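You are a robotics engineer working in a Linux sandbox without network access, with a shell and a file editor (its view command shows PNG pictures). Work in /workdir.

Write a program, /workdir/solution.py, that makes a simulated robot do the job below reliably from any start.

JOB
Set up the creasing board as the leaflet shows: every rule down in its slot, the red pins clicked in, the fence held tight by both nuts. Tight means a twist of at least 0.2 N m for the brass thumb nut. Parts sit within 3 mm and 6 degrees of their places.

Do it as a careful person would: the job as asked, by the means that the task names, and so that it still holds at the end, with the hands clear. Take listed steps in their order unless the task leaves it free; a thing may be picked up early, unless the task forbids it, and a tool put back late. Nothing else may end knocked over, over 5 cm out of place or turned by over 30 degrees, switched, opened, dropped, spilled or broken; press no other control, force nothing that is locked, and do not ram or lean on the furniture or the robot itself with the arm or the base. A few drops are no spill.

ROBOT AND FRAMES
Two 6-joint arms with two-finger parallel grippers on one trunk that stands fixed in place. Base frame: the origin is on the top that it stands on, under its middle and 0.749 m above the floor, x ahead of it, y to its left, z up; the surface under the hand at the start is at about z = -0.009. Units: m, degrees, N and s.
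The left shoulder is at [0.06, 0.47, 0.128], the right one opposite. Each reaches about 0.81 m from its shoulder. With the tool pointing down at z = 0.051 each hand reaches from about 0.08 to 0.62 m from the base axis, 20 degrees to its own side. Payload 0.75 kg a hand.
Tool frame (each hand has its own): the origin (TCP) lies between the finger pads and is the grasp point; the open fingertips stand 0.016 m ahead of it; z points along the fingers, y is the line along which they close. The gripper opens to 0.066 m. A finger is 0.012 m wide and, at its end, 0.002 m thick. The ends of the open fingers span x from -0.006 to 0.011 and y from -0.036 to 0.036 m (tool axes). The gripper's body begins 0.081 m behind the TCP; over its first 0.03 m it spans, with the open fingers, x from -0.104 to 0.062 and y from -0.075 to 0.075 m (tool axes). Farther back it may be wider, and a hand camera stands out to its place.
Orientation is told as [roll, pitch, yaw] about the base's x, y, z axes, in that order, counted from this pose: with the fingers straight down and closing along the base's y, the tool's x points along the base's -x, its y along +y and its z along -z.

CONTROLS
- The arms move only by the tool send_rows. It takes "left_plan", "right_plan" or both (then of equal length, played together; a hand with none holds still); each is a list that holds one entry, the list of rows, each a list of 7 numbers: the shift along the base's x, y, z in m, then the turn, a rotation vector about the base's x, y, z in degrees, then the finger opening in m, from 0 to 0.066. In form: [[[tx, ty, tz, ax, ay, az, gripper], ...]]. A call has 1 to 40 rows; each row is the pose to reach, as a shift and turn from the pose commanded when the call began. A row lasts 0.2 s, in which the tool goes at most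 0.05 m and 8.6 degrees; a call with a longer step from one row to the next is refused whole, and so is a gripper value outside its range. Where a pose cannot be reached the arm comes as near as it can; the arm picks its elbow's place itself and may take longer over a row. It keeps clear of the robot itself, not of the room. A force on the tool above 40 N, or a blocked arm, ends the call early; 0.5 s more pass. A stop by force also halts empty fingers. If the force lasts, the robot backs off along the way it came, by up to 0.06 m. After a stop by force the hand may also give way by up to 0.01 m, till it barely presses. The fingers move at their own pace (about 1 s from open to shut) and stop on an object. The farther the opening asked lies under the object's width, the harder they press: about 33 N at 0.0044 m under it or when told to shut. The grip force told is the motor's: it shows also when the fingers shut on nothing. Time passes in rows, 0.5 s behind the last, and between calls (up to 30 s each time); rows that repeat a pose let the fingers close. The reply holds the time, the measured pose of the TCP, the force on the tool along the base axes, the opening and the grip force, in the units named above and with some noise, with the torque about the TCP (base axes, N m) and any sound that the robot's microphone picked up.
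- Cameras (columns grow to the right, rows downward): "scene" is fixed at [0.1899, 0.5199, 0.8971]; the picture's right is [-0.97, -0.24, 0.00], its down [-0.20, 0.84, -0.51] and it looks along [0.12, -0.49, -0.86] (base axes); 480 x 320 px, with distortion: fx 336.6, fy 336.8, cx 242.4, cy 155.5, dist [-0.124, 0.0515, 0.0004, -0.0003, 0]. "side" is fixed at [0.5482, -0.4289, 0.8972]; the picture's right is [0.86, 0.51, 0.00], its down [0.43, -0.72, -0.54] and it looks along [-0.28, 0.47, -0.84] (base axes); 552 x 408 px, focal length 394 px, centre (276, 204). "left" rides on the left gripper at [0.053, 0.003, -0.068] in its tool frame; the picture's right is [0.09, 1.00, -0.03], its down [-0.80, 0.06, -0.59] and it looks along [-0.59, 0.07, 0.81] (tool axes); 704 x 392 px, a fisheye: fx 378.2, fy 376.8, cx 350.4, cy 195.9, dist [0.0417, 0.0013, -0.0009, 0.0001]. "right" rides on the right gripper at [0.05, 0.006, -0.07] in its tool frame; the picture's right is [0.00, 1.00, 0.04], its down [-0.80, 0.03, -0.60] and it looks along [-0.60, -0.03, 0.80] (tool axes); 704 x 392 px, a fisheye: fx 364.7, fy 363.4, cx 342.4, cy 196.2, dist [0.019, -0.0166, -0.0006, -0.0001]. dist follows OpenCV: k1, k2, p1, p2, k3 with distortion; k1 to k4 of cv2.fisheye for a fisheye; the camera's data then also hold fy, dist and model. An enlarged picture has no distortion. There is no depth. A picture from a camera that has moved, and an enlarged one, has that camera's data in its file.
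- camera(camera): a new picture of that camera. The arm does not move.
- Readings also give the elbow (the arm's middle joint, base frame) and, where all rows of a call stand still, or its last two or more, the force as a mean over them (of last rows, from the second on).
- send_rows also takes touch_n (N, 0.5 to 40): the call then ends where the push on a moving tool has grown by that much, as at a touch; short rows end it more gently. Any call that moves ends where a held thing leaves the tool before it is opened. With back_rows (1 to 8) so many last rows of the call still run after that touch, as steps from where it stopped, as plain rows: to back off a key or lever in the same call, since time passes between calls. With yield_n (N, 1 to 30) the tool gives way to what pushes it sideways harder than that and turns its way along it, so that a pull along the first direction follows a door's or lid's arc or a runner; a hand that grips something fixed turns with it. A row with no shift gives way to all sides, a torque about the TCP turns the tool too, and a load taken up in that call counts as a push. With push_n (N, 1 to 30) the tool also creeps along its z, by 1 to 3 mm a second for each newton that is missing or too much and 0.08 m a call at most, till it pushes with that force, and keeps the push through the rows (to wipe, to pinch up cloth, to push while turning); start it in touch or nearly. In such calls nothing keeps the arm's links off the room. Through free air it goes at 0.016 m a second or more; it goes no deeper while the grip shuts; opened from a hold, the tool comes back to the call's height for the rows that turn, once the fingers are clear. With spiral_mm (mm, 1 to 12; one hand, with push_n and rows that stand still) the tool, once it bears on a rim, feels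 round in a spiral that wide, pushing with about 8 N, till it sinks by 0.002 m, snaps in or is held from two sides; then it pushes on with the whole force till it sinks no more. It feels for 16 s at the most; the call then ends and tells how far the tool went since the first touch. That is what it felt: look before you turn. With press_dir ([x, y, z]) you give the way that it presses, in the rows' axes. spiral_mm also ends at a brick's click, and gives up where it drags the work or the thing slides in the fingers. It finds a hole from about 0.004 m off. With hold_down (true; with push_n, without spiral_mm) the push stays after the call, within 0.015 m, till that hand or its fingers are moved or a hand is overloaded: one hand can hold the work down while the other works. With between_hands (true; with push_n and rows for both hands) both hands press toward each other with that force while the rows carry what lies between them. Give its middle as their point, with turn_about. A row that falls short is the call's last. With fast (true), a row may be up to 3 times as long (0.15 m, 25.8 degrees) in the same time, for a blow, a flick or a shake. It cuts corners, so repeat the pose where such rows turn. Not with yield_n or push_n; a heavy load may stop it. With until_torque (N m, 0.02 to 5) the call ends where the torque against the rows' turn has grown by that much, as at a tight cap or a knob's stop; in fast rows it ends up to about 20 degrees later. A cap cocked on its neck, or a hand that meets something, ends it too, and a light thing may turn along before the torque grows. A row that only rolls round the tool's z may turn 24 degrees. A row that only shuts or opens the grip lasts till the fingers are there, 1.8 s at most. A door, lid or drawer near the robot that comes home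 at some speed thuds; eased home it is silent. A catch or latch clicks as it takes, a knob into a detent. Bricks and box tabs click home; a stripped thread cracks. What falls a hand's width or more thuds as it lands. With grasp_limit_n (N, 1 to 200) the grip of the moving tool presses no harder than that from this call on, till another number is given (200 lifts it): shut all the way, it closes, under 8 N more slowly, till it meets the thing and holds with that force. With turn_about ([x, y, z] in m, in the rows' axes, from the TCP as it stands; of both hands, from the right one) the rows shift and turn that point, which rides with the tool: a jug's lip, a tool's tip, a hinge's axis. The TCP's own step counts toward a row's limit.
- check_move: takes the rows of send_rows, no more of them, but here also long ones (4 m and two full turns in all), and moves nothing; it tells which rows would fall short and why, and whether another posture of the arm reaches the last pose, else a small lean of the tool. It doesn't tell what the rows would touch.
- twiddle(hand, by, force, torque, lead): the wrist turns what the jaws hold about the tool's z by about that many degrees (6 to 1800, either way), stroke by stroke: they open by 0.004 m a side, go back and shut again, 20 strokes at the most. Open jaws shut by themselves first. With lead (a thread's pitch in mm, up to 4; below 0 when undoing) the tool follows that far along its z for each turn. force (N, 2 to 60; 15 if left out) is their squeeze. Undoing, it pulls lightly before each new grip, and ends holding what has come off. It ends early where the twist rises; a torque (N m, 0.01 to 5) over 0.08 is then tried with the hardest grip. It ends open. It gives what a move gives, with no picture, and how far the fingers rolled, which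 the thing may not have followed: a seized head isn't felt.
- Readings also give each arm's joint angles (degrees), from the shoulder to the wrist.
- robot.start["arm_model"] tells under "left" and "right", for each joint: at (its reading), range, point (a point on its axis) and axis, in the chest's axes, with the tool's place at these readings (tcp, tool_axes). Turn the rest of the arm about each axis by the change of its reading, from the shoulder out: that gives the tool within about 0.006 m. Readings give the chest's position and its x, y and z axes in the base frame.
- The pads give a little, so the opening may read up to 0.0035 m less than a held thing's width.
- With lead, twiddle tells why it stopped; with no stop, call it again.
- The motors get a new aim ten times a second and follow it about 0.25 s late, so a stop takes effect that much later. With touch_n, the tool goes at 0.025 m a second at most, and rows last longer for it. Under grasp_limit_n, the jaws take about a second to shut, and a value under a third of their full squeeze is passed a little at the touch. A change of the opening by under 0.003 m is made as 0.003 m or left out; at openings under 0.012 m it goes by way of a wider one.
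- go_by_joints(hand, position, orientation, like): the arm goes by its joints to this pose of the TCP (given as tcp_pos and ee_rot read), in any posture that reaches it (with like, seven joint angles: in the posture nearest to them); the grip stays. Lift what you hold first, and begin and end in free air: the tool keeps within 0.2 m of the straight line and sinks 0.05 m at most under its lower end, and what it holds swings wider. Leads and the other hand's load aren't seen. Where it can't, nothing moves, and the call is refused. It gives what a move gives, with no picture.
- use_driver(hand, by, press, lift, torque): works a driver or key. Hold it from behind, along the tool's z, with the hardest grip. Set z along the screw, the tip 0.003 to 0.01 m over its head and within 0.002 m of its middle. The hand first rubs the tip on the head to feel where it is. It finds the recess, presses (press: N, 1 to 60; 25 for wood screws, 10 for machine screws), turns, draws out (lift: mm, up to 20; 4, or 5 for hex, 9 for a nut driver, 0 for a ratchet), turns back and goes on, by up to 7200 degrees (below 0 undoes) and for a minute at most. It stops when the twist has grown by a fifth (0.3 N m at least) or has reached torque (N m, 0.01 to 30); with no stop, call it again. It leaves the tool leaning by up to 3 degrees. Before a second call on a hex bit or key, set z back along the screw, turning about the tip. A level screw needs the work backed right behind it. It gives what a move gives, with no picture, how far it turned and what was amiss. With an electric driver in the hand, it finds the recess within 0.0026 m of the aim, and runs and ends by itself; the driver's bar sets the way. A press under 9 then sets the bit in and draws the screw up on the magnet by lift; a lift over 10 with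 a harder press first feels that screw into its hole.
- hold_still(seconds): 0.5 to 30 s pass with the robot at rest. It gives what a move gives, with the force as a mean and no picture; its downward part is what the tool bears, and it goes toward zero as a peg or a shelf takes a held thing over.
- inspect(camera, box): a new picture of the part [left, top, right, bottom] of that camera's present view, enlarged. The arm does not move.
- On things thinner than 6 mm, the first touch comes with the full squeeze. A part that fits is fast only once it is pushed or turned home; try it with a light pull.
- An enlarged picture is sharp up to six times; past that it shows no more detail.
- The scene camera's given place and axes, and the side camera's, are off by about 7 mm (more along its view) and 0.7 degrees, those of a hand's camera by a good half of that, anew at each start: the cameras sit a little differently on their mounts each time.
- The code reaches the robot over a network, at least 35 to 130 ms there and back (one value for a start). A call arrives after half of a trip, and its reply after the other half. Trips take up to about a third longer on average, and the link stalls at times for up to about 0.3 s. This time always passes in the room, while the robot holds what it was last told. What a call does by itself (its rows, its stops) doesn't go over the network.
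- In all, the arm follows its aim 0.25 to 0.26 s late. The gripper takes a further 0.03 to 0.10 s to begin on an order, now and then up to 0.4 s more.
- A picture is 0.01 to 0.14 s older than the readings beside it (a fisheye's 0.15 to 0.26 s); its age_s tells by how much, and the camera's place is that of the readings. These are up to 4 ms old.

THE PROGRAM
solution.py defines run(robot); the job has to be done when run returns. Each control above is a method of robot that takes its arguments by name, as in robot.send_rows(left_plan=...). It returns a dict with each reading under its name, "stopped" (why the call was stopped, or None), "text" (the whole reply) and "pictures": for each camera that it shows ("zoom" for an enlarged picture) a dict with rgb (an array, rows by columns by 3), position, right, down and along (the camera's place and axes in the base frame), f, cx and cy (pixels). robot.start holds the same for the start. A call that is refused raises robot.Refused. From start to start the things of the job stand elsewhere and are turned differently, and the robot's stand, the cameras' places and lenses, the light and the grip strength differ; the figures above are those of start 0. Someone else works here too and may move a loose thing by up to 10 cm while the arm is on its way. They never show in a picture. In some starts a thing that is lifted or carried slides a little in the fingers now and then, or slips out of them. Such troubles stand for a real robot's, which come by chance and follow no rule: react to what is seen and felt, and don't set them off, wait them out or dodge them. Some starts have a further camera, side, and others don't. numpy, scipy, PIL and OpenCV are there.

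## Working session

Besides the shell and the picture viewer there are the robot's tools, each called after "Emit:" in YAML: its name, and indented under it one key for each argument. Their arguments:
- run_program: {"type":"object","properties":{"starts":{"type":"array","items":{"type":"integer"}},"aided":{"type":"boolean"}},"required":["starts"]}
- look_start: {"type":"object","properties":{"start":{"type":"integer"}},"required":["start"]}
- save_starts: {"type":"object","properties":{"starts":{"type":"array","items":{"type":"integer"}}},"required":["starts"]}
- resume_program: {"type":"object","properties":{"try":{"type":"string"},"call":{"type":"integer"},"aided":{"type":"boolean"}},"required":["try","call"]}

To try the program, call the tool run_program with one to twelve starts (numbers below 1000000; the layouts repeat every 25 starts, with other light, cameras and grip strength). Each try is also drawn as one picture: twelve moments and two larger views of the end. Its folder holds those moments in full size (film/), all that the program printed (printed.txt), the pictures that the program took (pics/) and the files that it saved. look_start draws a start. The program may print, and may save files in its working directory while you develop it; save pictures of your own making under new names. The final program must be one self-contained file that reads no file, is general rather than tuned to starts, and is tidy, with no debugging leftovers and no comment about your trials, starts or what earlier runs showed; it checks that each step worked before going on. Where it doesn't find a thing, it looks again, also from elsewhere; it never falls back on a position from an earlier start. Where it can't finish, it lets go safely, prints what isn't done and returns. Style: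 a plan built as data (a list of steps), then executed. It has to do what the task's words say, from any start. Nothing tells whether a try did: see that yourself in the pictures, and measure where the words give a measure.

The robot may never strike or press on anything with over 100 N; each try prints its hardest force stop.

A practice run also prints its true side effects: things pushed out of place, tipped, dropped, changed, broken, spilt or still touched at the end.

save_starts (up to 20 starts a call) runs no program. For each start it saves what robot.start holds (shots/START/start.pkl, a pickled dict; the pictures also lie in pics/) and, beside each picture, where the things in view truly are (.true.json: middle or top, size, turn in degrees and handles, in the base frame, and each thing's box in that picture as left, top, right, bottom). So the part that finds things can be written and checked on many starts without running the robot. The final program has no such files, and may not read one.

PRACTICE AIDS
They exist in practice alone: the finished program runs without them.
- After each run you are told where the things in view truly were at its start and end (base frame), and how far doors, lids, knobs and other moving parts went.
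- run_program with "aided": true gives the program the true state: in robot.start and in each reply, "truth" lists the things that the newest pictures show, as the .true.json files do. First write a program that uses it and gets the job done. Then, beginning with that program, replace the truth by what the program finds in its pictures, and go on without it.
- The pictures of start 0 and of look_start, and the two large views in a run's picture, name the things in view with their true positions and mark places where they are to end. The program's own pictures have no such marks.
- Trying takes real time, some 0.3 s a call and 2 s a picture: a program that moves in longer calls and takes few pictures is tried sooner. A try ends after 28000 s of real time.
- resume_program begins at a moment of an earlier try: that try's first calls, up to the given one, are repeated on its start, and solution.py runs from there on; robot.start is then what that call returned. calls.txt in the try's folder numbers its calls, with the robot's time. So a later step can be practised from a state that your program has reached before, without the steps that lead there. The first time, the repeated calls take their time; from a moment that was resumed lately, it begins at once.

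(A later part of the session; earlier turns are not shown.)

View /workdir/v/a.png

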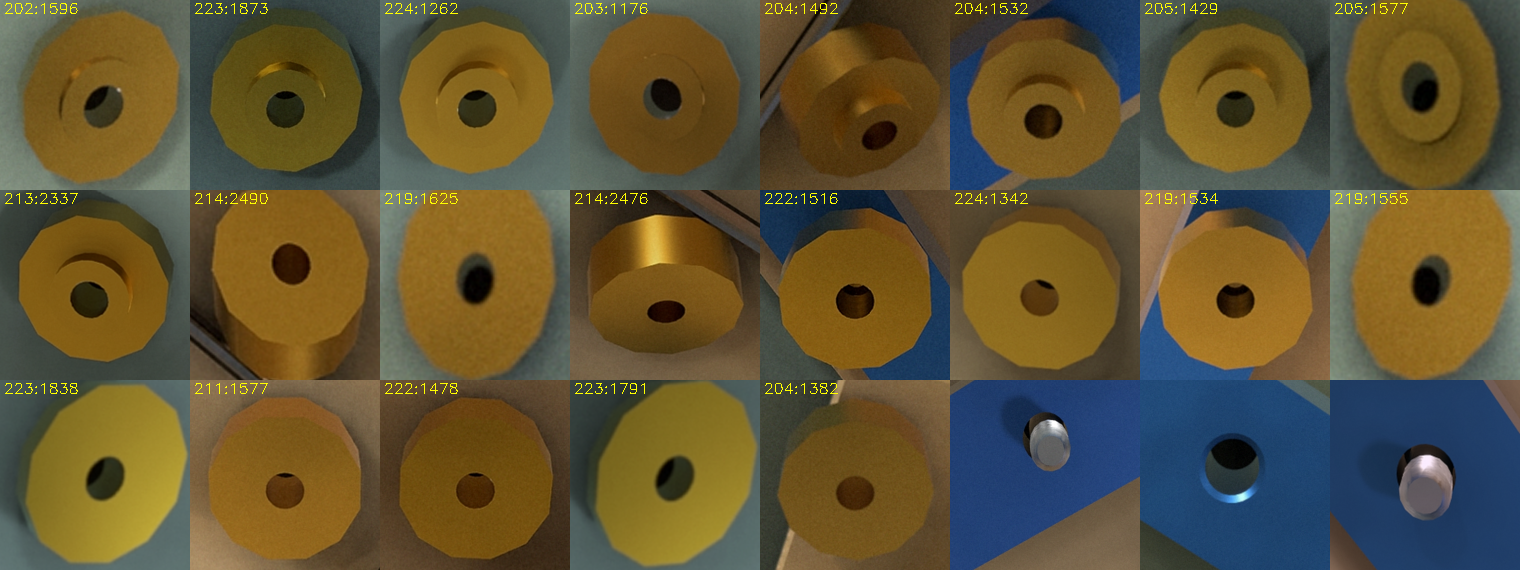

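```bash
cd /workdir && wc -l src/*.py && cat src/10_geometry.py src/20_pictures.py
```

```text
  144 src/10_geometry.py
  224 src/20_pictures.py
  218 src/30_arm.py
  106 src/40_board.py
  262 src/45_parts.py
  130 src/50_calibration.py
  372 src/60_bench.py
  480 src/70_handling.py
   88 src/90_plan.py
 2024 total
"""Sets up the creasing board in the leaflet's order: rules, red pins, fence, thumb nuts.

Each arm is first calibrated from pictures of the board and of its own fingers. The plan, a list of
steps, is then carried out: every part is found, taken, set in its place and checked by camera.
Lengths are in metres and angles in degrees; a pose is a 4 x 4 matrix in the base frame.
"""
import copy
import itertools
import time
from dataclasses import dataclass, replace
from functools import cache

import cv2
import numpy as np
from numpy.linalg import inv, norm
from scipy import ndimage

MM = 0.001
X, Y, Z = np.eye(3)


class Trouble(Exception):
    """Something did not work; the step that raised it may be tried again."""


# ---------------------------------------------------------------------------------------- geometry

def mm(*values):
    return np.array(values, float) * MM


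def first(option):
    return option[0]


def unit(vector):
    return vector / (norm(vector, axis=-1, keepdims=True) + 1e-12)


def wrap(angle, period=360.0):
    return (angle + period / 2) % period - period / 2


def shift(vector):
    pose = np.eye(4)
    pose[:3, 3] = vector
    return pose


def twist(motion):
    """The pose for a shift and a rotation vector."""
    pose = shift(motion[:3])
    pose[:3, :3] = cv2.Rodrigues(np.radians(motion[3:]))[0]
    return pose


def untwist(pose):
    return np.r_[pose[:3, 3], np.degrees(cv2.Rodrigues(pose[:3, :3])[0][:, 0])]


def turn(axis, angle):
    pose = np.eye(4)
    pose[:3, :3] = cv2.Rodrigues(np.radians(angle) * axis)[0]
    return pose


def flat(origin, yaw):
    """An upright pose."""
    return shift(origin) @ turn(Z, yaw)


def lifted(pose, height):
    return shift(height * Z) @ pose


def heading(vector):
    return np.degrees(np.arctan2(vector[1], vector[0]))


def tilt(pose):
    return np.degrees(np.arccos(np.clip(pose[2, 2], -1, 1)))


def apply(pose, points):
    return np.asarray(points, float) @ pose[:3, :3].T + pose[:3, 3]


def difference(goal, pose):
    """The shift and the rotation vector, both in base axes, that take a pose to the goal."""
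    return np.r_[goal[:3, 3] - pose[:3, 3], untwist(goal @ inv(pose))[3:]]


def corners(low, high):
    return np.array(list(itertools.product(*zip(low, high))), float)


# -------------------------------------------------------------------------------------- kinematics

DOWN = turn(Y, 180)
UPPER_ARM = np.array([0.06, 0.0, 0.3])
FOREARM = 0.3
HAND = 0.2
JOINT_LOW = np.array([-170, -60, 29, -120, 8, -170])
JOINT_HIGH = np.array([170, 68, 172, 120, 123, 170])


class Chain:
    """The nominal links of one arm."""

    def __init__(self, shoulder):
        self.shoulder = np.array(shoulder, float)

    def frames(self, joints):
        waist = flat(self.shoulder, joints[0])
        upper = waist @ turn(Y, joints[1])
        elbow = upper @ shift(UPPER_ARM) @ turn(Y, joints[2] - 90)
        roll = elbow @ shift(FOREARM * X) @ turn(X, joints[3])
        wrist = roll @ turn(Y, joints[4])
        tool = wrist @ shift(HAND * X) @ turn(X, joints[5]) @ turn(Y, 90)
        return waist, upper, elbow, roll, wrist, tool

    def forward(self, joints):
        return self.frames(joints)[-1]

    def jacobian(self, joints):
        frames = self.frames(joints)
        axes = np.array([pose[:3, index] for pose, index in zip(frames, (2, 1, 1, 0, 1, 2))])
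        levers = np.array([frames[-1][:3, 3] - pose[:3, 3] for pose in frames])
        return np.hstack([np.radians(np.cross(axes, levers)), axes]).T

    def inverse(self, pose):
        """Joint angles with the elbow up; a pose that is too far gives a straight elbow."""
        wrist = pose[:3, 3] - HAND * pose[:3, 2] - self.shoulder
        upper, crank = norm(UPPER_ARM), heading(UPPER_ARM[[2, 0]])
        cosine = (wrist @ wrist - upper ** 2 - FOREARM ** 2) / (2 * upper * FOREARM)
        bend = np.arccos(np.clip(cosine, -1, 1))
        rise = heading([norm(wrist[:2]), wrist[2]])
        rise += heading([upper + FOREARM * np.cos(bend), FOREARM * np.sin(bend)])
        bend = np.degrees(bend)
        rest = turn(Y, rise - bend) @ turn(Z, -heading(wrist)) @ pose @ turn(Y, -90)
        return np.array([heading(wrist), 90 - crank - rise, bend + crank,
                         heading([-rest[2, 0], rest[1, 0]]),
                         np.degrees(np.arccos(np.clip(rest[0, 0], -1, 1))),
                         heading([rest[0, 2], rest[0, 1]])])
# ---------------------------------------------------------------------------------------- pictures

EDGE_NOISE = 0.5
BENCH_GREEN = 5.5
BENCH_TINT = np.array([0.974, 1.12, 1.026])


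def woodiness(red, green, blue):
    return red - 0.8 * blue


def brightness(red, green, blue):
    return (red + green + blue) / 3


def excess(more, less):
    """How much one colour outweighs another, in percent, whatever the light."""
    return 100 * (more - less) / (more + less + 12)


def redness(red, green, blue):
    return excess(red, np.maximum(blue, 1.6 * green - 0.6 * blue))


def brassiness(red, green, blue):
    return excess(np.min([green, 2 * red - green, 3 * green - 1.2 * red], 0).clip(0), blue)


def blueness(red, green, blue):
    return excess(blue, np.maximum(red, (red + 3 * green) / 4))


def steeliness(red, green, blue):
    return -excess(red, blue)


def greyness(red, green, blue):
    """High for what is neither green like the bench nor warm or blue like the other things."""
    return np.minimum(6 * (BENCH_GREEN - excess(green, (red + blue) / 2)), 3 * (20 - abs(excess(red, blue) + 3)))


def any_colour(red, green, blue):
    return 16 * np.sqrt(np.dstack([red, green, blue]) + 8)


def mostly_grey(red, green, blue):
    """Brings out the outline of polished steel rather than the highlights on it."""
    return np.dstack([any_colour(red, green, blue) / 3, 1.5 * greyness(red, green, blue).clip(0, 25)])


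def chroma(red, green, blue):
    return np.dstack([excess(green, red), excess(red, blue)])


def camera_pose(data):
    pose = shift(data["position"])
    left, _, right = np.linalg.svd(np.column_stack([data["right"], data["down"], data["along"]]))
    pose[:3, :3] = left @ right
    return pose


class Picture:
    """An enlarged (pinhole) picture, its true pose and the pixels that are not to be trusted."""

    def __init__(self, data, balance, pose, joints):
        self.rgb = np.float32(data["rgb"] * balance)
        self.focal = data["f"]
        self.centre = np.array([data["cx"] - 0.5, data["cy"] - 0.15])
        self.pose = pose
        self.joints = joints
        self.hidden = np.zeros(self.rgb.shape[:2], np.uint8)

    @property
    def eye(self):
        return self.pose[:3, 3]

    def project(self, points):
        local = apply(inv(self.pose), points)
        return local[..., :2] / np.maximum(local[..., 2:], MM) * self.focal + self.centre

    def ray(self, pixel):
        return unit(self.pose[:3, :3] @ np.r_[(pixel - self.centre) / self.focal, 1])

    def silhouette(self, points, margin=0):
        mask = np.zeros_like(self.hidden)
        hull = cv2.convexHull(np.clip(self.project(points), -3e4, 3e4).round().astype(np.int32))
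        cv2.fillConvexPoly(mask, hull, 1)
        if margin:
            cv2.polylines(mask, [hull], True, 1, 2 * margin)
        return mask

    def without(self, solids, margin=3):
        """The same picture with these convex solids hidden as well."""
        picture = copy.copy(self)
        picture.hidden = np.max([self.hidden] + [self.silhouette(solid, margin) for solid in solids], 0)
        return picture

    def channel(self, shade):
        return shade(*cv2.split(cv2.GaussianBlur(self.rgb, (0, 0), 0.7)))

    def read(self, image, pixels):
        """An image's values at a grid of pixels, and which of the pixels are in view."""
        pixels = np.clip(pixels, -9, 9e3).astype(np.float32)
        values = cv2.remap(image, pixels, None, cv2.INTER_LINEAR, borderMode=cv2.BORDER_REPLICATE)
        return values, cv2.remap(self.hidden, pixels, None, cv2.INTER_NEAREST, borderValue=1) == 0

    def sample(self, points):
        return self.read(self.rgb, self.project(points))


def grid(low, high, cell):
    """Points of a level plane; the first index runs along x."""
    x, y = np.meshgrid(np.arange(low[0], high[0], cell), np.arange(low[1], high[1], cell), indexing="ij")
    return np.stack([x, y, 0 * x], -1)


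def segment(start, end, bright_side, count):
    """Edge samples; each row holds a point, the edge's direction and the way to its brighter side."""
    points = start + (end - start) * (np.arange(count)[:, None] + 0.5) / count
    return np.hstack([points, np.tile(np.r_[unit(end - start), bright_side], (count, 1))])


def ring(centre, radius, outward, count):
    angles = np.arange(count) * 2 * np.pi / count
    spokes = np.c_[np.cos(angles), np.sin(angles), 0 * angles]
    return np.hstack([centre + radius * spokes, np.cross(Z, spokes), outward * spokes])


def trace(picture, image, pose, edges, reach):
    """Looks for the edges within reach (pixels) of where the pose puts them.

    Gives, for each sample in view, its offset (NaN if there is no edge) and how the sample's pixel
    moves across the edge as the pose is twisted.
    """
    points, tangents, sides = edges[:, :3], edges[:, 3:6], edges[:, 6:]

    def drift(directions):
        return (picture.project(apply(pose, points + 1e-5 * directions)) - pixels) / 1e-5

    pixels = picture.project(apply(pose, points))
    along = unit(drift(tangents))
    across = along[:, ::-1] * [-1, 1]
    across *= np.sign((drift(sides) * across).sum(1, keepdims=True))
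    steps = np.arange(-reach - 1, reach + 1.01, 0.5)
    probes = (pixels[:, None, None] + steps[:, None, None] * across[:, None, None]
              + np.array([[-1.0], [0.0], [1.0]]) * along[:, None, None])
    values, seen = picture.read(image, probes.reshape(len(edges), -1, 2))
    in_view = seen.all(1)
    profiles = values.reshape(*probes.shape[:3], -1).mean(2)
    rises = profiles[:, 2:] - profiles[:, :-2]
    rises = rises[..., 0] if image.ndim == 2 else norm(rises, axis=2)
    peak = 1 + rises[:, 1:-1].argmax(1)
    before, top, after = (rises[np.arange(len(peak)), peak + k] for k in (-1, 0, 1))
    offsets = steps[1 + peak] + 0.25 * (before - after) / np.minimum(before - 2 * top + after, -1e-6)
    offsets[(top < 2.0) | (top < before) | (top < after)] = np.nan
    slopes = np.stack([(drift(axis) * across).sum(1) for axis in (X, Y, Z)], 1)
    return offsets[in_view], np.hstack([slopes, np.radians(np.cross(points, slopes))])[in_view]


@dataclass
class Fit:
    pose: np.ndarray
    information: np.ndarray
    matched: int
    support: float


def fit_edges(pictures, shade, model, guess, leeway, reaches, start=None):
    """The pose, within about the leeway of the guess, at which a model's edges meet the pictures' edges.

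    model(eye) gives the edges that are seen from that point of the model's own frame.
    """
    images = [picture.channel(shade) for picture in pictures]
    prior = np.diag(leeway ** -2)
    pose = guess if start is None else start
    for reach in reaches:
        traces = [trace(picture, image, pose, model(apply(inv(pose), picture.eye)), reach)
                  for picture, image in zip(pictures, images)]
        offsets, slopes = (np.concatenate(part) for part in zip(*traces))
        in_view, found = len(offsets), np.isfinite(offsets)
        offsets, slopes = offsets[found], slopes[found]
        pull = prior @ untwist(inv(guess) @ pose)
        step = np.zeros(6)
        for scale in reach / np.array([2, 3, 4, 6, 6, 6]):
            misses = offsets - slopes @ step
            weighted = slopes.T / (1 + (misses / scale) ** 2) ** 2 / max(EDGE_NOISE, scale) ** 2
            information = weighted @ slopes
            step = np.linalg.solve(information + prior, weighted @ offsets - pull)
        pose = pose @ twist(step)
    matched = int((abs(misses) < 1.0).sum())
    return Fit(pose, information, matched, matched / max(in_view, 1))


def edge_map(image):
    """For each pixel, the doubled direction of the edge there, of length 1 if the edge is distinct."""
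    dx, dy = (cv2.Sobel(image, cv2.CV_32F, *order) for order in ((1, 0), (0, 1)))
    strength = (dx * dx + dy * dy).sum(2)
    doubled = np.dstack([(dx * dx - dy * dy).sum(2), 2 * (dx * dy).sum(2)])
    return doubled / (cv2.dilate(strength, np.ones((5, 5))) + 6 * np.median(strength))[..., None]


def likeliest(pictures, shade, model, guess, leeway):
    """Samples poses round the guess, ever more narrowly, for the one whose edges the pictures show best."""
    random = np.random.default_rng(0)
    maps = [edge_map(picture.channel(shade)) for picture in pictures]
    best = np.zeros((1, 6))
    for narrowing, blur in ((1.3, 4.0), (0.4, 2.5), (0.15, 1.5), (0.06, 1.0)):
        motions = best[random.integers(len(best), size=1200)] + narrowing * leeway * random.normal(size=(1200, 6))
        poses = guess @ np.array([twist(motion) for motion in motions])
        scores = 0
        for picture, directions in zip(pictures, maps):
            edges = model(apply(inv(guess @ twist(best[0])), picture.eye))
            pixels, ahead = (picture.project(points @ poses[:, :3, :3].transpose(0, 2, 1) + poses[:, None, :3, 3])
                             for points in (edges[:, :3], edges[:, :3] + 1e-4 * edges[:, 3:6]))
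            u, v = np.moveaxis(unit(ahead - pixels), -1, 0)
            found, seen = picture.read(cv2.GaussianBlur(directions, (0, 0), blur), pixels)
            scores += blur * ((found[..., 0] * (v * v - u * u) - 2 * found[..., 1] * u * v) * seen).mean(1)
        best = motions[np.argsort(0.004 * ((motions / leeway) ** 2).sum(1) - scores)[:25]]
    return guess @ twist(best[0])


def spread(level, height, tip, yaw):
    """How far a pose may be off: in millimetres level and in height, in degrees of tip and of yaw."""
    return np.r_[mm(level, level, height), tip, tip, yaw]
```

```bash
cd /workdir && cat src/30_arm.py src/40_board.py
```

```text
# -------------------------------------------------------------------------------------------- arms

OPEN = 0.066
PAD = mm(3, 0, 10.5)
SAG = np.array([0.0, -1.1, -0.45, 0.0, 0.0, 0.0])
STICTION = np.array([0.09, 0.56, 0.17, 0.06, 0.12, 0.12])
PARKING = np.array([0.27, 0.40, 0.28])
STEERING = 0.5
TOUCH = 7.0
ROW_SHIFT = 0.034
ROW_TURN = 6.5


class Stopped(Trouble):
    """The robot ended a move early."""


def hand(position, yaw, lean=0.0, roll=0.0):
    """A tool pose with the fingers down and the camera looking towards yaw; lean tips its view down."""
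    return flat(position, yaw) @ turn(Y, lean) @ turn(X, roll) @ DOWN


def finger_solids(opening):
    blade = np.vstack([corners(mm(-1.6, -0.1, 15.6), mm(8.3, 1.9, 15.6)), corners(mm(-25.4, 6.6, -50), mm(21.5, 30.6, -50))])
    carriage = corners(mm(-25, 8, -62), mm(19, 48, -40))
    return [(solid + opening / 2 * Y) * [1, side, 1] for solid in (blade, carriage) for side in (-1, 1)]


def finger_edges(opening):
    edges = np.vstack([segment(mm(-0.5, -0.1, 15.48), mm(7.2, -0.05, 15.58), Z, 8),
                       segment(mm(-2.03, 0.02, 14.24), mm(-12.68, 3.02, -15), -Y, 20),
                       segment(mm(8.55, 2.46, 14.12), mm(14.43, 15.23, -15), Y, 20)])
    edges[:, 1] += opening / 2
    return np.vstack([edges, edges * np.tile([1, -1, 1], 3)])


class Arm:
    """One arm. All poses are true ones: the calibrated errors lie between them and the readings."""

    def __init__(self, robot, side):
        start = robot.start
        self.robot, self.side = robot, side
        self.chain = Chain(np.add(start["chest position"], start["arm_model"][side]["point"][1]))
        self.mirror = np.sign(self.chain.shoulder[1])
        self.lens = start["pictures"][side]
        self.errors = np.zeros(18)
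        self.finger_margin = 35
        self.balance = np.ones(3)
        self.opening = OPEN
        self.sag, self.stiction = SAG, STICTION
        self.load = None
        self.parked = False
        self.sounds = ""
        self.read(start)
        self.aim = self.joints + self.sag
        self.mount = inv(self.chain.forward(self.joints)) @ camera_pose(self.lens)

    def read(self, reply):
        roll, pitch, yaw = reply[f"{self.side}_ee_rot"]
        self.joints = self.chain.inverse(hand(reply[f"{self.side}_tcp_pos"], yaw, pitch, roll))
        self.width = reply[f"{self.side}_grip_width"]
        self.force = np.array(reply[f"{self.side}_ft_force"])
        self.torque = np.array(reply[f"{self.side}_ft_torque"])
        self.sounds += reply.get("heard") or ""

    def stand(self, errors):
        return shift(self.chain.shoulder) @ twist(errors[:6]) @ shift(-self.chain.shoulder)

    def tool_at(self, joints, errors=None):
        errors = self.errors if errors is None else errors
        return self.stand(errors) @ self.chain.forward(joints + errors[6:12])

    def bracket(self, errors=None):
        """The camera's pose in the tool frame."""
        return self.mount @ twist((self.errors if errors is None else errors)[12:])

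    @property
    def pose(self):
        return self.tool_at(self.joints)

    def joints_for(self, pose):
        return self.chain.inverse(inv(self.stand(self.errors)) @ pose) - self.errors[6:12]

    def margin(self, pose):
        """How near, in degrees, a joint comes to its limit at this pose."""
        joints = self.joints_for(pose)
        return min(*(joints - JOINT_LOW), *(JOINT_HIGH - joints))

    def reaches(self, pose, margin=0.0):
        return self.margin(pose) > margin

    def jump(self, position, yaw, lean):
        """Goes by the joints to a pose as it is read, after which the commanded pose is known exactly."""
        aim = self.chain.inverse(hand(position, yaw, lean))
        like = np.insert(aim * [-self.mirror, 1, 1, -self.mirror, 1, -self.mirror], 2, 0.0)
        self.read(self.robot.go_by_joints(hand=self.side, position=[float(v) for v in position],
                                          orientation=[0.0, float(lean), float(yaw)], like=like.tolist()))
        self.aim, self.sag = aim, SAG

    def send(self, aims, **options):
        """Commands a row for each set of joint angles."""
        self.parked = False
        poses = [self.chain.forward(self.aim)]
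        for before, aim in zip([self.aim] + aims, aims):
            step = difference(self.chain.forward(aim), poses[-1])
            count = int(max(norm(step[:3]) / 0.045, norm(step[3:]) / 8.2)) + 1
            poses += [self.chain.forward(before + (aim - before) * (n + 1) / count) for n in range(count)]
        for begin in range(0, len(poses) - 1, 40):
            rows = [[*difference(pose, poses[begin]).tolist(), float(self.opening)] for pose in poses[begin + 1:begin + 41]]
            reply = self.robot.send_rows(**{f"{self.side}_plan": [rows]}, **options)
            self.read(reply)
            if reply["stopped"] or "out of reach" in reply["text"]:
                self.aim = self.joints
                raise Stopped(f"the {self.side} arm: {reply['stopped'] or 'out of reach'}")
        self.aim = aims[-1]

    def line(self, start, goal, pace):
        """Joint angles along a straight way of the TCP; the wrist unwinds as the joints' ranges ask."""
        end = self.joints_for(goal)
        origin = self.tool_at(start)[:3, 3]
        turns = [self.tool_at(start + (end - start) * share) for share in np.linspace(0, 1, 5)]
        swing = 4 * max(norm(difference(b, a)[3:]) for a, b in zip(turns, turns[1:]))
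        count = int(max(norm(goal[:3, 3] - origin) / pace, swing / ROW_TURN)) + 1
        way = []
        for share in np.arange(1, count + 1) / count:
            pose = self.tool_at(start + (end - start) * share)
            pose[:3, 3] = origin + (goal[:3, 3] - origin) * share
            way.append(self.joints_for(pose) if self.reaches(pose, -3) else start + (end - start) * share)
        return way

    def move(self, *goals, pace=ROW_SHIFT, free=True, **options):
        """Goes straight from pose to pose, aiming each joint ahead by its sag and its stiction."""
        if not all(self.reaches(goal, -5) for goal in goals):
            raise Trouble(f"a pose is out of the {self.side} arm's reach")
        way = [self.joints]
        for goal in goals:
            way += self.line(way[-1], goal, pace)
        band = self.stiction
        lead, aims = np.clip(self.aim - self.joints - self.sag, -band, band), []
        for before, joints in zip(way, way[1:]):
            lead = np.clip(lead + 8 * band * (joints - before), -band, band)
            aims.append(joints + self.sag + lead)
        self.send(aims + aims[-1:], **options)
        if free:
            lag = self.aim - self.joints
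            self.sag = np.where(abs(lead) >= band, lag - lead, np.clip(self.sag, lag - band, lag + band))

    def measure_stiction(self):
        """Swings all joints to and fro, and sees by how much they trail their aims."""
        middle, lags = self.aim, []
        for sign in (1, -1, 1, -1):
            self.send([middle + sign * swing for swing in (0.0, 1.0, 2.0, 2.5)])
            lags.append(sign * (self.aim - self.joints))
        self.stiction = np.clip(np.mean(lags, 0), STICTION / 2, 3 * STICTION)
        dbg('stiction', self.side, np.mean(lags, 0))

    def nudge(self, motion):
        """Adds a small shift and turn to the pose that is commanded."""
        self.send([self.aim + np.linalg.solve(self.chain.jacobian(self.joints + self.errors[6:12]), motion)])

    def creep(self, goal, way=-Z, push=TOUCH, stride=0.003):
        """Goes on along the way to the goal in short steps, each of which steers back onto the line.

        It ends early where the tool is held up and pushes that hard, and tells how far is left.
        """
        owed = 0.0
        trail = []  #dev
        for _ in range(60):
            miss = difference(goal, self.pose)
            left = miss[:3] @ way
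            trail.append(np.r_[six(miss), self.force, owed * 1000])  #dev
            if left < 0.0007 or (owed > 0.0015 and -self.force @ way > push):
                break
            step = min(stride, left)
            self.nudge(STEERING * miss + np.r_[(step - STEERING * left) * way, 0, 0, 0])
            owed = max(0.0, 0.6 * owed + step - left + difference(goal, self.pose)[:3] @ way)
        note(trail=np.array(trail), goal=goal, side=self.side)
        dbg('   creep', len(trail), six(miss), 'owed', owed * 1000, self.force)
        return left

    def lower(self, goal, clear):
        """Creeps down to the goal, briskly while it is clear above it by so much, and tells how far is left."""
        left = self.creep(lifted(goal, clear), push=15, stride=0.006)
        return clear + left if left > 0.003 else self.creep(goal)

    def relax(self):
        self.move(self.pose, free=False)

    def grip(self, opening):
        self.opening = opening
        self.send([self.aim] * 2)

    def look(self, target=None, size=None):
        """A picture of the wide view beside the fingers, or of so many metres round a target."""
        middle, half = np.array([0.0, -0.35]), 0.95
        if target is not None:
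            local = apply(inv(self.pose @ self.bracket()), target)
            depth = max(local[2], 0.02)
            middle = np.clip(local[:2] / depth, -0.5, 0.5)
            half = min(size / depth + abs(local[:2] / depth - middle).max(), 1.1)
            middle[0] = np.clip(middle[0], half - 1.1, 1.1 - half)
        (left, row), (right, other_row) = (self.fisheye(middle + [side * half, 0]) for side in (-1, 1))
        row = (row + other_row) / 2
        time.sleep(0.3)
        reply = self.robot.inspect(camera=self.side, box=[float(v) for v in (left, row - 8, right, row + 8)])
        data = reply["pictures"]["zoom"]
        joints = self.chain.inverse(camera_pose(data) @ inv(self.mount))
        picture = Picture(data, self.balance, self.tool_at(joints) @ self.bracket(), joints)
        return picture.without([apply(self.tool_at(joints), solid) for solid in finger_solids(self.width)], self.finger_margin)

    def fisheye(self, slope):
        lens, angle = self.lens, np.arctan(norm(slope))
        radius = angle * (1 + sum(k * angle ** (2 * n + 2) for n, k in enumerate(lens["dist"])))
        return radius * unit(slope) * [lens["f"], lens["fy"]] + [lens["cx"], lens["cy"]]

    def park(self):
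        self.jump(PARKING * [1, self.mirror, 1], -20 * self.mirror, 5)
        self.parked = True
# ------------------------------------------------------------------- the board and the rule holder

BOARD_HALF = mm(135, 125, 0)
BOARD_HEIGHT = 0.018
CHAMFER = 0.00115
PIN_HOLES = [mm(-115, 20, 0), mm(-115, -60, 0)]
STUDS = [mm(-60, 102, 0), mm(60, 102, 0)]
STUD_HEIGHT = 0.027
LONG, MEDIUM, SHORT = 0.144, 0.090, 0.034
SLOTS = ([(LONG, flat(mm(0, y, 0), 0)) for y in (30, -70)]
         + [(MEDIUM, flat(mm(x, -20, 0), 90)) for x in (-75, 75)]
         + [(SHORT, flat(mm(x, y, 0), 90)) for x in (-75, 75) for y in (54, -94)])
HOLDER_HALF = mm(90, 85, 0)
HOLDER_HEIGHT = 0.016
HOLDER_SLOTS = [(length, flat(mm(x, y, 0), 0)) for length, x, y in (
    (LONG, 0, 68), (LONG, 0, 34), (MEDIUM, -30, 0), (MEDIUM, 30, -34),
    (SHORT, 60, 0), (SHORT, -60, -34), (SHORT, -40, -68), (SHORT, 40, -68))]
WORK_AREA = (-0.12, -0.47), (0.80, 0.70)


def block_edges(eye, half, step, height=None):
    """The outline of a block whose top is centred on the origin; given its height, with the near foot."""
    edges = [np.zeros((0, 9))]
    for normal in (X, Y, -X, -Y):
        middle, span = normal * half, 0.94 * np.cross(Z, normal) * half
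        if eye @ normal > norm(middle):
            if height is None:
                continue
            middle = middle - height * Z
        edges.append(segment(middle - span, middle + span, -normal, max(int(2 * norm(span) / step), 6)))
    return np.vstack(edges)


def board_edges(eye):
    edges = [ring(hole - CHAMFER * Z, 0.0031, 1, 12) for hole in PIN_HOLES]
    for length, slot in SLOTS:
        along, across, _, middle = slot[:3].T
        middle = middle - CHAMFER * Z
        for side in (-1, 1):
            wall, span = middle + side * 0.0012 * across, (length / 2 - 0.0016) * along
            end = middle + side * (length / 2 + 0.0004) * along
            edges += [segment(wall - span, wall + span, side * across, int(length / 0.007) + 3),
                      segment(end - MM * across, end + MM * across, side * along, 1)]
    edges = np.vstack(edges)
    sight = eye - edges[:, :3]
    slant = (sight * edges[:, 6:]).sum(1) / sight[:, 2]
    return np.vstack([edges[(-1.7 < slant) & (slant < 0.75)], block_edges(eye, BOARD_HALF, 0.009)])


def holder_edges(eye):
    return block_edges(eye, HOLDER_HALF, 0.006, HOLDER_HEIGHT)


def is_wood(colours):
    red, green, blue = np.moveaxis(colours + 5, -1, 0)
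    return (red > 1.25 * blue) & (red > green) & (green > 1.03 * blue) & (green > 0.45 * red)


def match_wooden(picture, height, half, lines):
    """The likeliest pose of a wooden block with dark lines, (length, pose) each, on its top."""
    cell = 0.003
    points = grid(*WORK_AREA, cell / 2) + height * Z
    colours, seen = picture.sample(points)
    wood = cv2.morphologyEx((is_wood(colours) & seen).astype(np.uint8), cv2.MORPH_CLOSE, np.ones((11, 11)))
    ground = cv2.morphologyEx(colours[..., 0], cv2.MORPH_CLOSE, np.ones((11, 11)))
    dark = np.clip(3 * (ground - colours[..., 0]) / (ground + 20) - 0.3, 0, 1) * wood
    cues = np.dstack([(2.0 * wood - 1) * seen, cv2.GaussianBlur(dark, (0, 0), 2.5)]).astype(np.float32)[::2, ::2]
    size = int(norm(half) / cell) + 5
    around = grid([-size] * 2, [size + 1] * 2, 1) * cell
    beyond = (abs(around) - half)[..., :2].max(-1)
    marks = sum((abs(apply(inv(pose), around)) <= [length / 2, cell, 1]).all(-1) for length, pose in lines)
    template = np.dstack([0.2 * (beyond < 0) - np.sign(beyond) * (abs(beyond) < 0.012), 10.0 * marks])
    best = (-np.inf, None)
    for yaw in range(0, 360, 4):
        turned = cv2.warpAffine(template.astype(np.float32), cv2.getRotationMatrix2D((size, size), yaw, 1), None)
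        _, score, _, (column, row) = cv2.minMaxLoc(cv2.matchTemplate(cues, turned, cv2.TM_CCORR))
        if score > best[0]:
            best = score, flat(points[2 * (row + size), 2 * (column + size)], yaw)
    return best[1]


def find_board(picture, height):
    """The board's fit in a picture that may show it anywhere, or None."""
    guess = match_wooden(picture, height, BOARD_HALF, SLOTS)
    fits = [fit_edges([picture], woodiness, board_edges, guess @ flip, spread(30, 30, 6, 6), (18, 12, 8, 5, 3, 2.5))
            for flip in (np.eye(4), flat(mm(0, -40, 0), 180))]
    best = max(fits, key=lambda fit: fit.matched)
    dbg('find_board', [(f.matched, round(f.support, 2)) for f in fits], best.pose[:3, 3] * 1000, heading(best.pose[:3, 0]), tilt(best.pose))
    return best if best.matched > 100 and best.support > 0.85 else None


@dataclass(eq=False)
class Block:
    """A slotted wooden block. Its frame lies in the middle of its top."""
    name: str
    half: np.ndarray
    slots: list
    edges: object
    pose: np.ndarray = None

    def distance(self, points):
        """About how far the nearest of the points lies outside the block's outline."""
        return (abs(apply(inv(self.pose), points)) - self.half)[:, :2].max(1).min()

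    def top(self):
        return apply(self.pose, corners(-self.half, self.half))
```

```bash
cd /workdir && cat src/45_parts.py
```

```text
# --------------------------------------------------------------------------------- the loose parts

UPRIGHT, ON_SIDE, ON_HEAD = np.eye(4), turn(X, 90), turn(X, 180)
SURFACES = mm(0, 16, 18, 36)


def polygon(radius, z, sides=20, x=0):
    """The corners of a level, regular polygon with a side towards y; measures in millimetres."""
    angles = (np.arange(sides) + 0.5) * 2 * np.pi / sides
    return MM * np.c_[x + radius * np.sin(angles), radius * np.cos(angles), np.full(sides, z)]


def rectangle(half_x, half_y, z):
    return np.array([mm(x * half_x, y * half_y, z) for x, y in ((1, 1), (-1, 1), (-1, -1), (1, -1))])


def loop_edges(loop):
    return np.vstack([segment(start, end, unit(loop.mean(0) - (start + end) / 2), int(np.sqrt(norm(end - start) / 0.0007)))
                      for start, end in zip(loop, np.roll(loop, -1, 0))])


@dataclass(eq=False)
class Hold:
    """A way to hold a part: the tool's pose in the part's frame, and how awkward that is.

    Only a hold from above can set a part upright. Any other lists its takes: the holds by which
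    the other hand can take the part over.
    """
    tool: np.ndarray
    width: float
    cost: float
    takes: tuple


def holds(pads, width, leans, cost=0.0, takes=()):
    """The holds that have the middle of the finger pads at this pose and lean about the closing line."""
    return [Hold(pads @ turn(Y, lean) @ shift(-PAD), width * MM, cost, takes) for lean in leans]


@dataclass(eq=False)
class Kind:
    """A kind of part. Its frame stands upright in the middle of its bulk, as the part is to end."""
    name: str
    solids: list
    rims: list
    shade: object
    least_shade: float
    period: int
    rests: list
    holds: list
    contrast: object = any_colour

    def __post_init__(self):
        self.radius = norm(np.vstack(self.solids), axis=1).max()
        self.half = np.vstack(self.solids).max(0)
        self.symmetries = [turn(Z, yaw) for yaw in range(0, 360, self.period)]
        self.is_bar = self.period == 180

    def alike(self, pose):
        """The poses that look the same as this one. A bar on its side does not show where its top is."""
        flips = [UPRIGHT, ON_HEAD] if self.is_bar and abs(pose[2, 2]) < 0.7 else [UPRIGHT]
        return [pose @ symmetry @ flip for flip in flips for symmetry in self.symmetries]

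    def at(self, pose):
        return [apply(pose, solid) for solid in self.solids]

    def gap_below(self, pose, table):
        """How far the part's foot is over the nearest of the heights at which things rest."""
        return min(apply(pose, np.vstack(self.rims + self.solids[:1]))[:, 2].min() - table - SURFACES, key=abs)

    def edges(self, eye):
        """The silhouette, and the rims of the end face that is turned to the eye."""
        ahead = unit(-eye)
        axes = np.linalg.svd(ahead[None])[2][1:]

        def flatten(points):
            return np.float32(1000 * (points - eye) @ axes.T / ((points - eye) @ ahead)[:, None])

        loops = [solid[cv2.convexHull(flatten(solid), returnPoints=False)[:, 0]] for solid in self.solids]
        edges = np.vstack([loop_edges(loop) for loop in loops])
        inside = [[cv2.pointPolygonTest(hull, point, True) for point in flatten(edges[:, :3])] for hull in map(flatten, loops)]
        rims = [loop_edges(rim) for rim in self.rims if (eye[2] - rim[0, 2]) * np.sign(rim[0, 2]) > 0.2 * norm(eye)]
        return np.vstack([edges[np.max(inside, 0) < 0.1]] + rims)

    def mask(self, picture, pose):
        return np.any([picture.silhouette(solid) for solid in self.at(pose)], 0) & (picture.hidden == 0)


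LEANS = (0, -8, 8, -15, 15, -22, 22, -30, 30)
SLIGHT_LEANS = (0, -10, 10)
HANDS_APART = 24


def bar_holds(length, width, height, top_grip, side_grip, offsets):
    """The holds of a bar that stands or lies on its side; the grips are the pads' heights over its middle."""
    ways = [way for x in offsets for way in holds(hand(mm(x, 0, top_grip), 0), width, LEANS, abs(x))]
    for x in np.unique(np.minimum([HANDS_APART, 38, 54], length / 2 - 5)):
        takes = [take for yaw in (0, 180) for take in holds(hand(mm(min(x - HANDS_APART, 0), 0, top_grip), yaw), width, LEANS)]
        takes = [take for take in takes if x > HANDS_APART or take.tool[0, 2] > -0.3]
        for yaw in (0, 180):
            ways += holds(ON_SIDE @ hand(mm(x, 0, side_grip), yaw), height, SLIGHT_LEANS, x / 4, takes)
    return ways


def knob_holds(width, top_grip, side_grip, bottom_grip):
    """The holds of a round part that stands, lies or is upside down; the grips are places along its axis."""
    def from_above(yaw):
        return holds(turn(Z, yaw) @ hand(top_grip, 0), width, LEANS)

    def from_side(yaw):
        pads, takes = flat(side_grip, yaw) @ turn(Y, 90), from_above(yaw - 90) + from_above(yaw + 90)
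        return [way for roll in (0, 180) for way in holds(pads @ hand(0 * X, roll), width, SLIGHT_LEANS, takes=takes)]

    from_below = holds(shift(bottom_grip), width, SLIGHT_LEANS, takes=from_side(-90) + from_side(90))
    return from_above(0) + from_side(0) + from_below


def rule_kind(name, length):
    rims, bevels = ([rectangle(length / 2 / MM, y, side * z) for side in (1, -1)] for y, z in ((0.4, 12), (1, 11.3)))
    ways = bar_holds(length / MM, 2, 24, 6.5, 2, [0])
    rests = [ON_SIDE, turn(Y, heading([length, 0.02])) @ ON_SIDE, turn(X, 55)]
    return Kind(name, [np.vstack(rims + bevels)], rims, greyness, 15, 180, rests, ways, mostly_grey)


def pin_kind():
    rims = [polygon(6.9, 9.3), polygon(7, -10)]
    head = np.vstack(rims + [polygon(6.2, 10)])
    shank = np.vstack([polygon(3, -10, 12), polygon(3, -17.5, 12), polygon(1.8, -20, 12)])
    ways = knob_holds(14, mm(0, 0, 3.5), mm(0, 0, -5), mm(0, 0, -6))
    end_to_end = [way for roll in (-90, 90) for way in holds(turn(Y, 90) @ hand(mm(5, 0, 0), roll), 30, SLIGHT_LEANS, 20)]
    rests = [UPRIGHT, ON_SIDE, turn(X, 60), turn(X, 120)]
    return Kind("red pin", [head, shank], rims, redness, 20, 15, rests, ways + end_to_end)


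def nut_kind():
    disc, boss = [polygon(13.5, z, 12) for z in (7, -3)], [polygon(6.5, z) for z in (-3, -7)]
    rims = disc + boss[1:] + [polygon(3.35, z, 12) for z in (7, -7)]
    ways = knob_holds(26, mm(-3, 0, 1.5), mm(0, 0, 1), mm(0, 0, 1.5))
    return Kind("thumb nut", [np.vstack(disc), np.vstack(boss)], rims, brassiness, 26, 30, [UPRIGHT, ON_HEAD, ON_SIDE], ways)


def fence_kind():
    rims = [rectangle(100, 12, z) for z in (9, -9)] + [polygon(4.4, z, 12, x) for x in (-60, 60) for z in (9, -9)]
    ways = bar_holds(200, 24, 18, 1, 3, (0, -20, 20, -40, 40))
    ways += holds(ON_HEAD @ hand(MM * Z, 0), 24, SLIGHT_LEANS, takes=[way for way in ways if way.takes and way.tool[0, 3] > 0.03])
    rests = [turn(Y, slope) @ rest for slope in (0, 8) for rest in (UPRIGHT, ON_SIDE)]
    return Kind("fence", [np.vstack(rims[:2])], rims, blueness, 17, 180, rests, ways)


RULES = {LONG: rule_kind("long rule", LONG), MEDIUM: rule_kind("medium rule", MEDIUM), SHORT: rule_kind("short rule", SHORT)}
PIN, NUT, FENCE = pin_kind(), nut_kind(), fence_kind()


def fit_part(pictures, kind, guess, leeway):
    """Fits a part near a guess and, if that fits poorly, also farther from it."""
    def attempt(leeway):
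        start = likeliest(pictures, kind.contrast, kind.edges, guess, leeway)
        return fit_edges(pictures, kind.contrast, kind.edges, guess, leeway, (5, 4, 4), start)

    near = attempt(leeway)
    far = attempt(3.5 * leeway) if near.support < 0.7 else near
    return far if far.support > near.support + 0.1 else near


def blob_at(picture, kind, point):
    """The mask of the patch of the part's colour that lies nearest to a point, or None."""
    shade = picture.channel(kind.shade) * (picture.hidden == 0)
    scale = picture.focal / norm(point - picture.eye)
    shade = cv2.GaussianBlur(shade, (0, 0), 0.0003 * scale)
    near = picture.silhouette(point + polygon(kind.radius / MM + 8, 0)) > 0
    if near.sum() < 50:
        return None
    low, high = np.percentile(shade[near], [25, 96])
    mask = np.uint8(shade > max((max(low, 0) + high) / 2, 0.8 * kind.least_shade))
    brush = cv2.getStructuringElement(cv2.MORPH_ELLIPSE, (int(0.004 * scale) | 1,) * 2)
    count, labels = cv2.connectedComponents(cv2.morphologyEx(mask, cv2.MORPH_OPEN, brush))
    share = np.bincount(labels[near], minlength=count)[1:]
    return labels == 1 + share.argmax() if share.size and share.max() > (0.007 * scale) ** 2 else None


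def middle_of(pictures, masks):
    """The point at which the lines of sight through the masks' middles come nearest."""
    rays = [picture.ray(np.argwhere(mask).mean(0)[::-1]) for picture, mask in zip(pictures, masks)]
    across = [np.eye(3) - np.outer(ray, ray) for ray in rays]
    return np.linalg.solve(sum(across), sum(plane @ picture.eye for plane, picture in zip(across, pictures)))


def pose_from_stereo(pictures, kind, point, table):
    """The pose of the coloured part that two pictures show near a point, or None."""
    blobs = [blob_at(picture, kind, point) for picture in pictures]
    if any(blob is None for blob in blobs):
        return None

    def overlap(pose):
        masks = [kind.mask(picture, pose) for picture in pictures]
        return np.mean([np.count_nonzero(mask & blob) / np.count_nonzero(mask | blob) for mask, blob in zip(masks, blobs)])

    def score(fit):
        return overlap(fit.pose) + fit.support - 0.2 * (-0.007 < kind.gap_below(fit.pose, table) < -0.0022)

    middle, fits = middle_of(pictures, blobs), []
    for rest in kind.rests:
        period = kind.period if abs(rest[2, 2]) > 0.999 else 360
        guess = max((flat(middle, yaw) @ rest for yaw in range(0, period, 6)), key=overlap)
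        for _ in range(4):
            masks = [kind.mask(picture, guess) for picture in pictures]
            if all(mask.any() for mask in masks):
                guess = shift(middle - middle_of(pictures, masks)) @ guess
        swing = np.degrees(0.003 / kind.radius)
        leeway = np.r_[MM + 0.04 * kind.half, np.minimum(swing, [3, 3, 9])]
        fits.append(fit_part(pictures, kind, guess, leeway))
    scores = [score(fit) - 0.05 * rank for rank, fit in enumerate(fits)]
    best = fits[np.argmax(scores)]
    dbg('stereo', kind.name, np.array(scores), best.support, best.pose[:3, 3] * 1000, 'tilt', tilt(best.pose))
    return best.pose if overlap(best.pose) > 0.68 and max(scores) > 1.15 else None


def fit_crest(pictures, kind, pose):
    """The pose of the rule that stands, perhaps askew, in a slot, or None. Its top edge shows grey on the wood."""
    half, _, top = kind.half
    images = [cv2.GaussianBlur(picture.channel(steeliness), (0, 0), 1.2) for picture in pictures]

    def ridge(x, y, low_end, high_end):
        z = top + (low_end + high_end + (high_end - low_end) * x / half) / 2
        lines = np.stack(np.broadcast_arrays(x, y, z), -1).reshape(-1, len(x), 3)
        ridges = []
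        for picture, image in zip(pictures, images):
            values, seen = zip(*(picture.read(image, picture.project(apply(pose, lines + mm(0, side, 0)))) for side in (0, -4, 4)))
            ridges.append((values[0] - np.maximum(values[1], values[2])) * np.all(seen, 0))
        return (np.min(ridges, 0) + 0.2 * np.mean(ridges, 0)).clip(0)

    heights = np.arange(-3, 15, 0.75) * MM
    lines = np.array(list(itertools.product(np.arange(-3, 3.1, 0.4) * MM, heights, heights)))
    line = lines[ridge(np.linspace(-0.85, 0.85, 24) * half, *lines.T[..., None]).mean(1).argmax()]
    x = np.arange(-half - 0.005, half + 0.005, 0.0002)
    profile = ridge(x, *line)[0]
    level = np.percentile(profile[abs(x) < half], 35)
    slides = np.arange(-4, 4.01, 0.1) * MM
    covered = np.clip((half - abs(x - slides[:, None])) / 0.0015, -1, 1)
    slide = slides[(covered @ (profile.clip(0, level) - level / 2)).argmax()]
    ends = np.where(line[1:] > 0.004, line[1:] + MM, 0)
    dbg('crest', kind.name, level, slide * 1000, line * 1000) if level > 3 else 0  #dev
    if level < 6.5:
        return None
    return pose @ shift([slide, 0, top + ends.mean()]) @ turn(Y, heading([2 * half, ends[0] - ends[1]])) @ shift(-top * Z)


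def bevel_clarity(picture, pose):
    """How clearly a rule, seen from its side, shows along its top the two crisp lines of a bevel. Its foot has none."""
    x, z = np.meshgrid(np.arange(-15, 15, 0.1), np.arange(9, 14.5, 0.05), indexing="ij")
    colours, _ = picture.read(picture.channel(any_colour), picture.project(apply(pose, MM * np.dstack([x, 0 * x, z]))))
    steps = norm(ndimage.gaussian_filter(colours, (15, 1.2, 0), order=(0, 1, 0)), axis=2)
    lines = ndimage.maximum_filter1d(steps - ndimage.grey_opening(steps, (1, 11)), 3)
    return np.sqrt(np.minimum(lines[:, 14:], lines[:, :-14]).max(1)).mean()


def is_countersunk(picture, hole):
    """Whether a ring of another shade lies round the bore at this point, as it does on the fence's top."""
    rings = np.array([hole + polygon(radius, 0, 60) for radius in (3.9, 5.5, 7.1)])
    inner, middle, outer = picture.read(cv2.blur(picture.channel(any_colour), (5, 5)), picture.project(rings))[0]
    dbg('countersink', np.median(norm(inner - middle, axis=1)), np.median(norm(middle - outer, axis=1)))
    return np.median(norm(inner - middle, axis=1)) > 1.5 * np.median(norm(middle - outer, axis=1)) + 5
```

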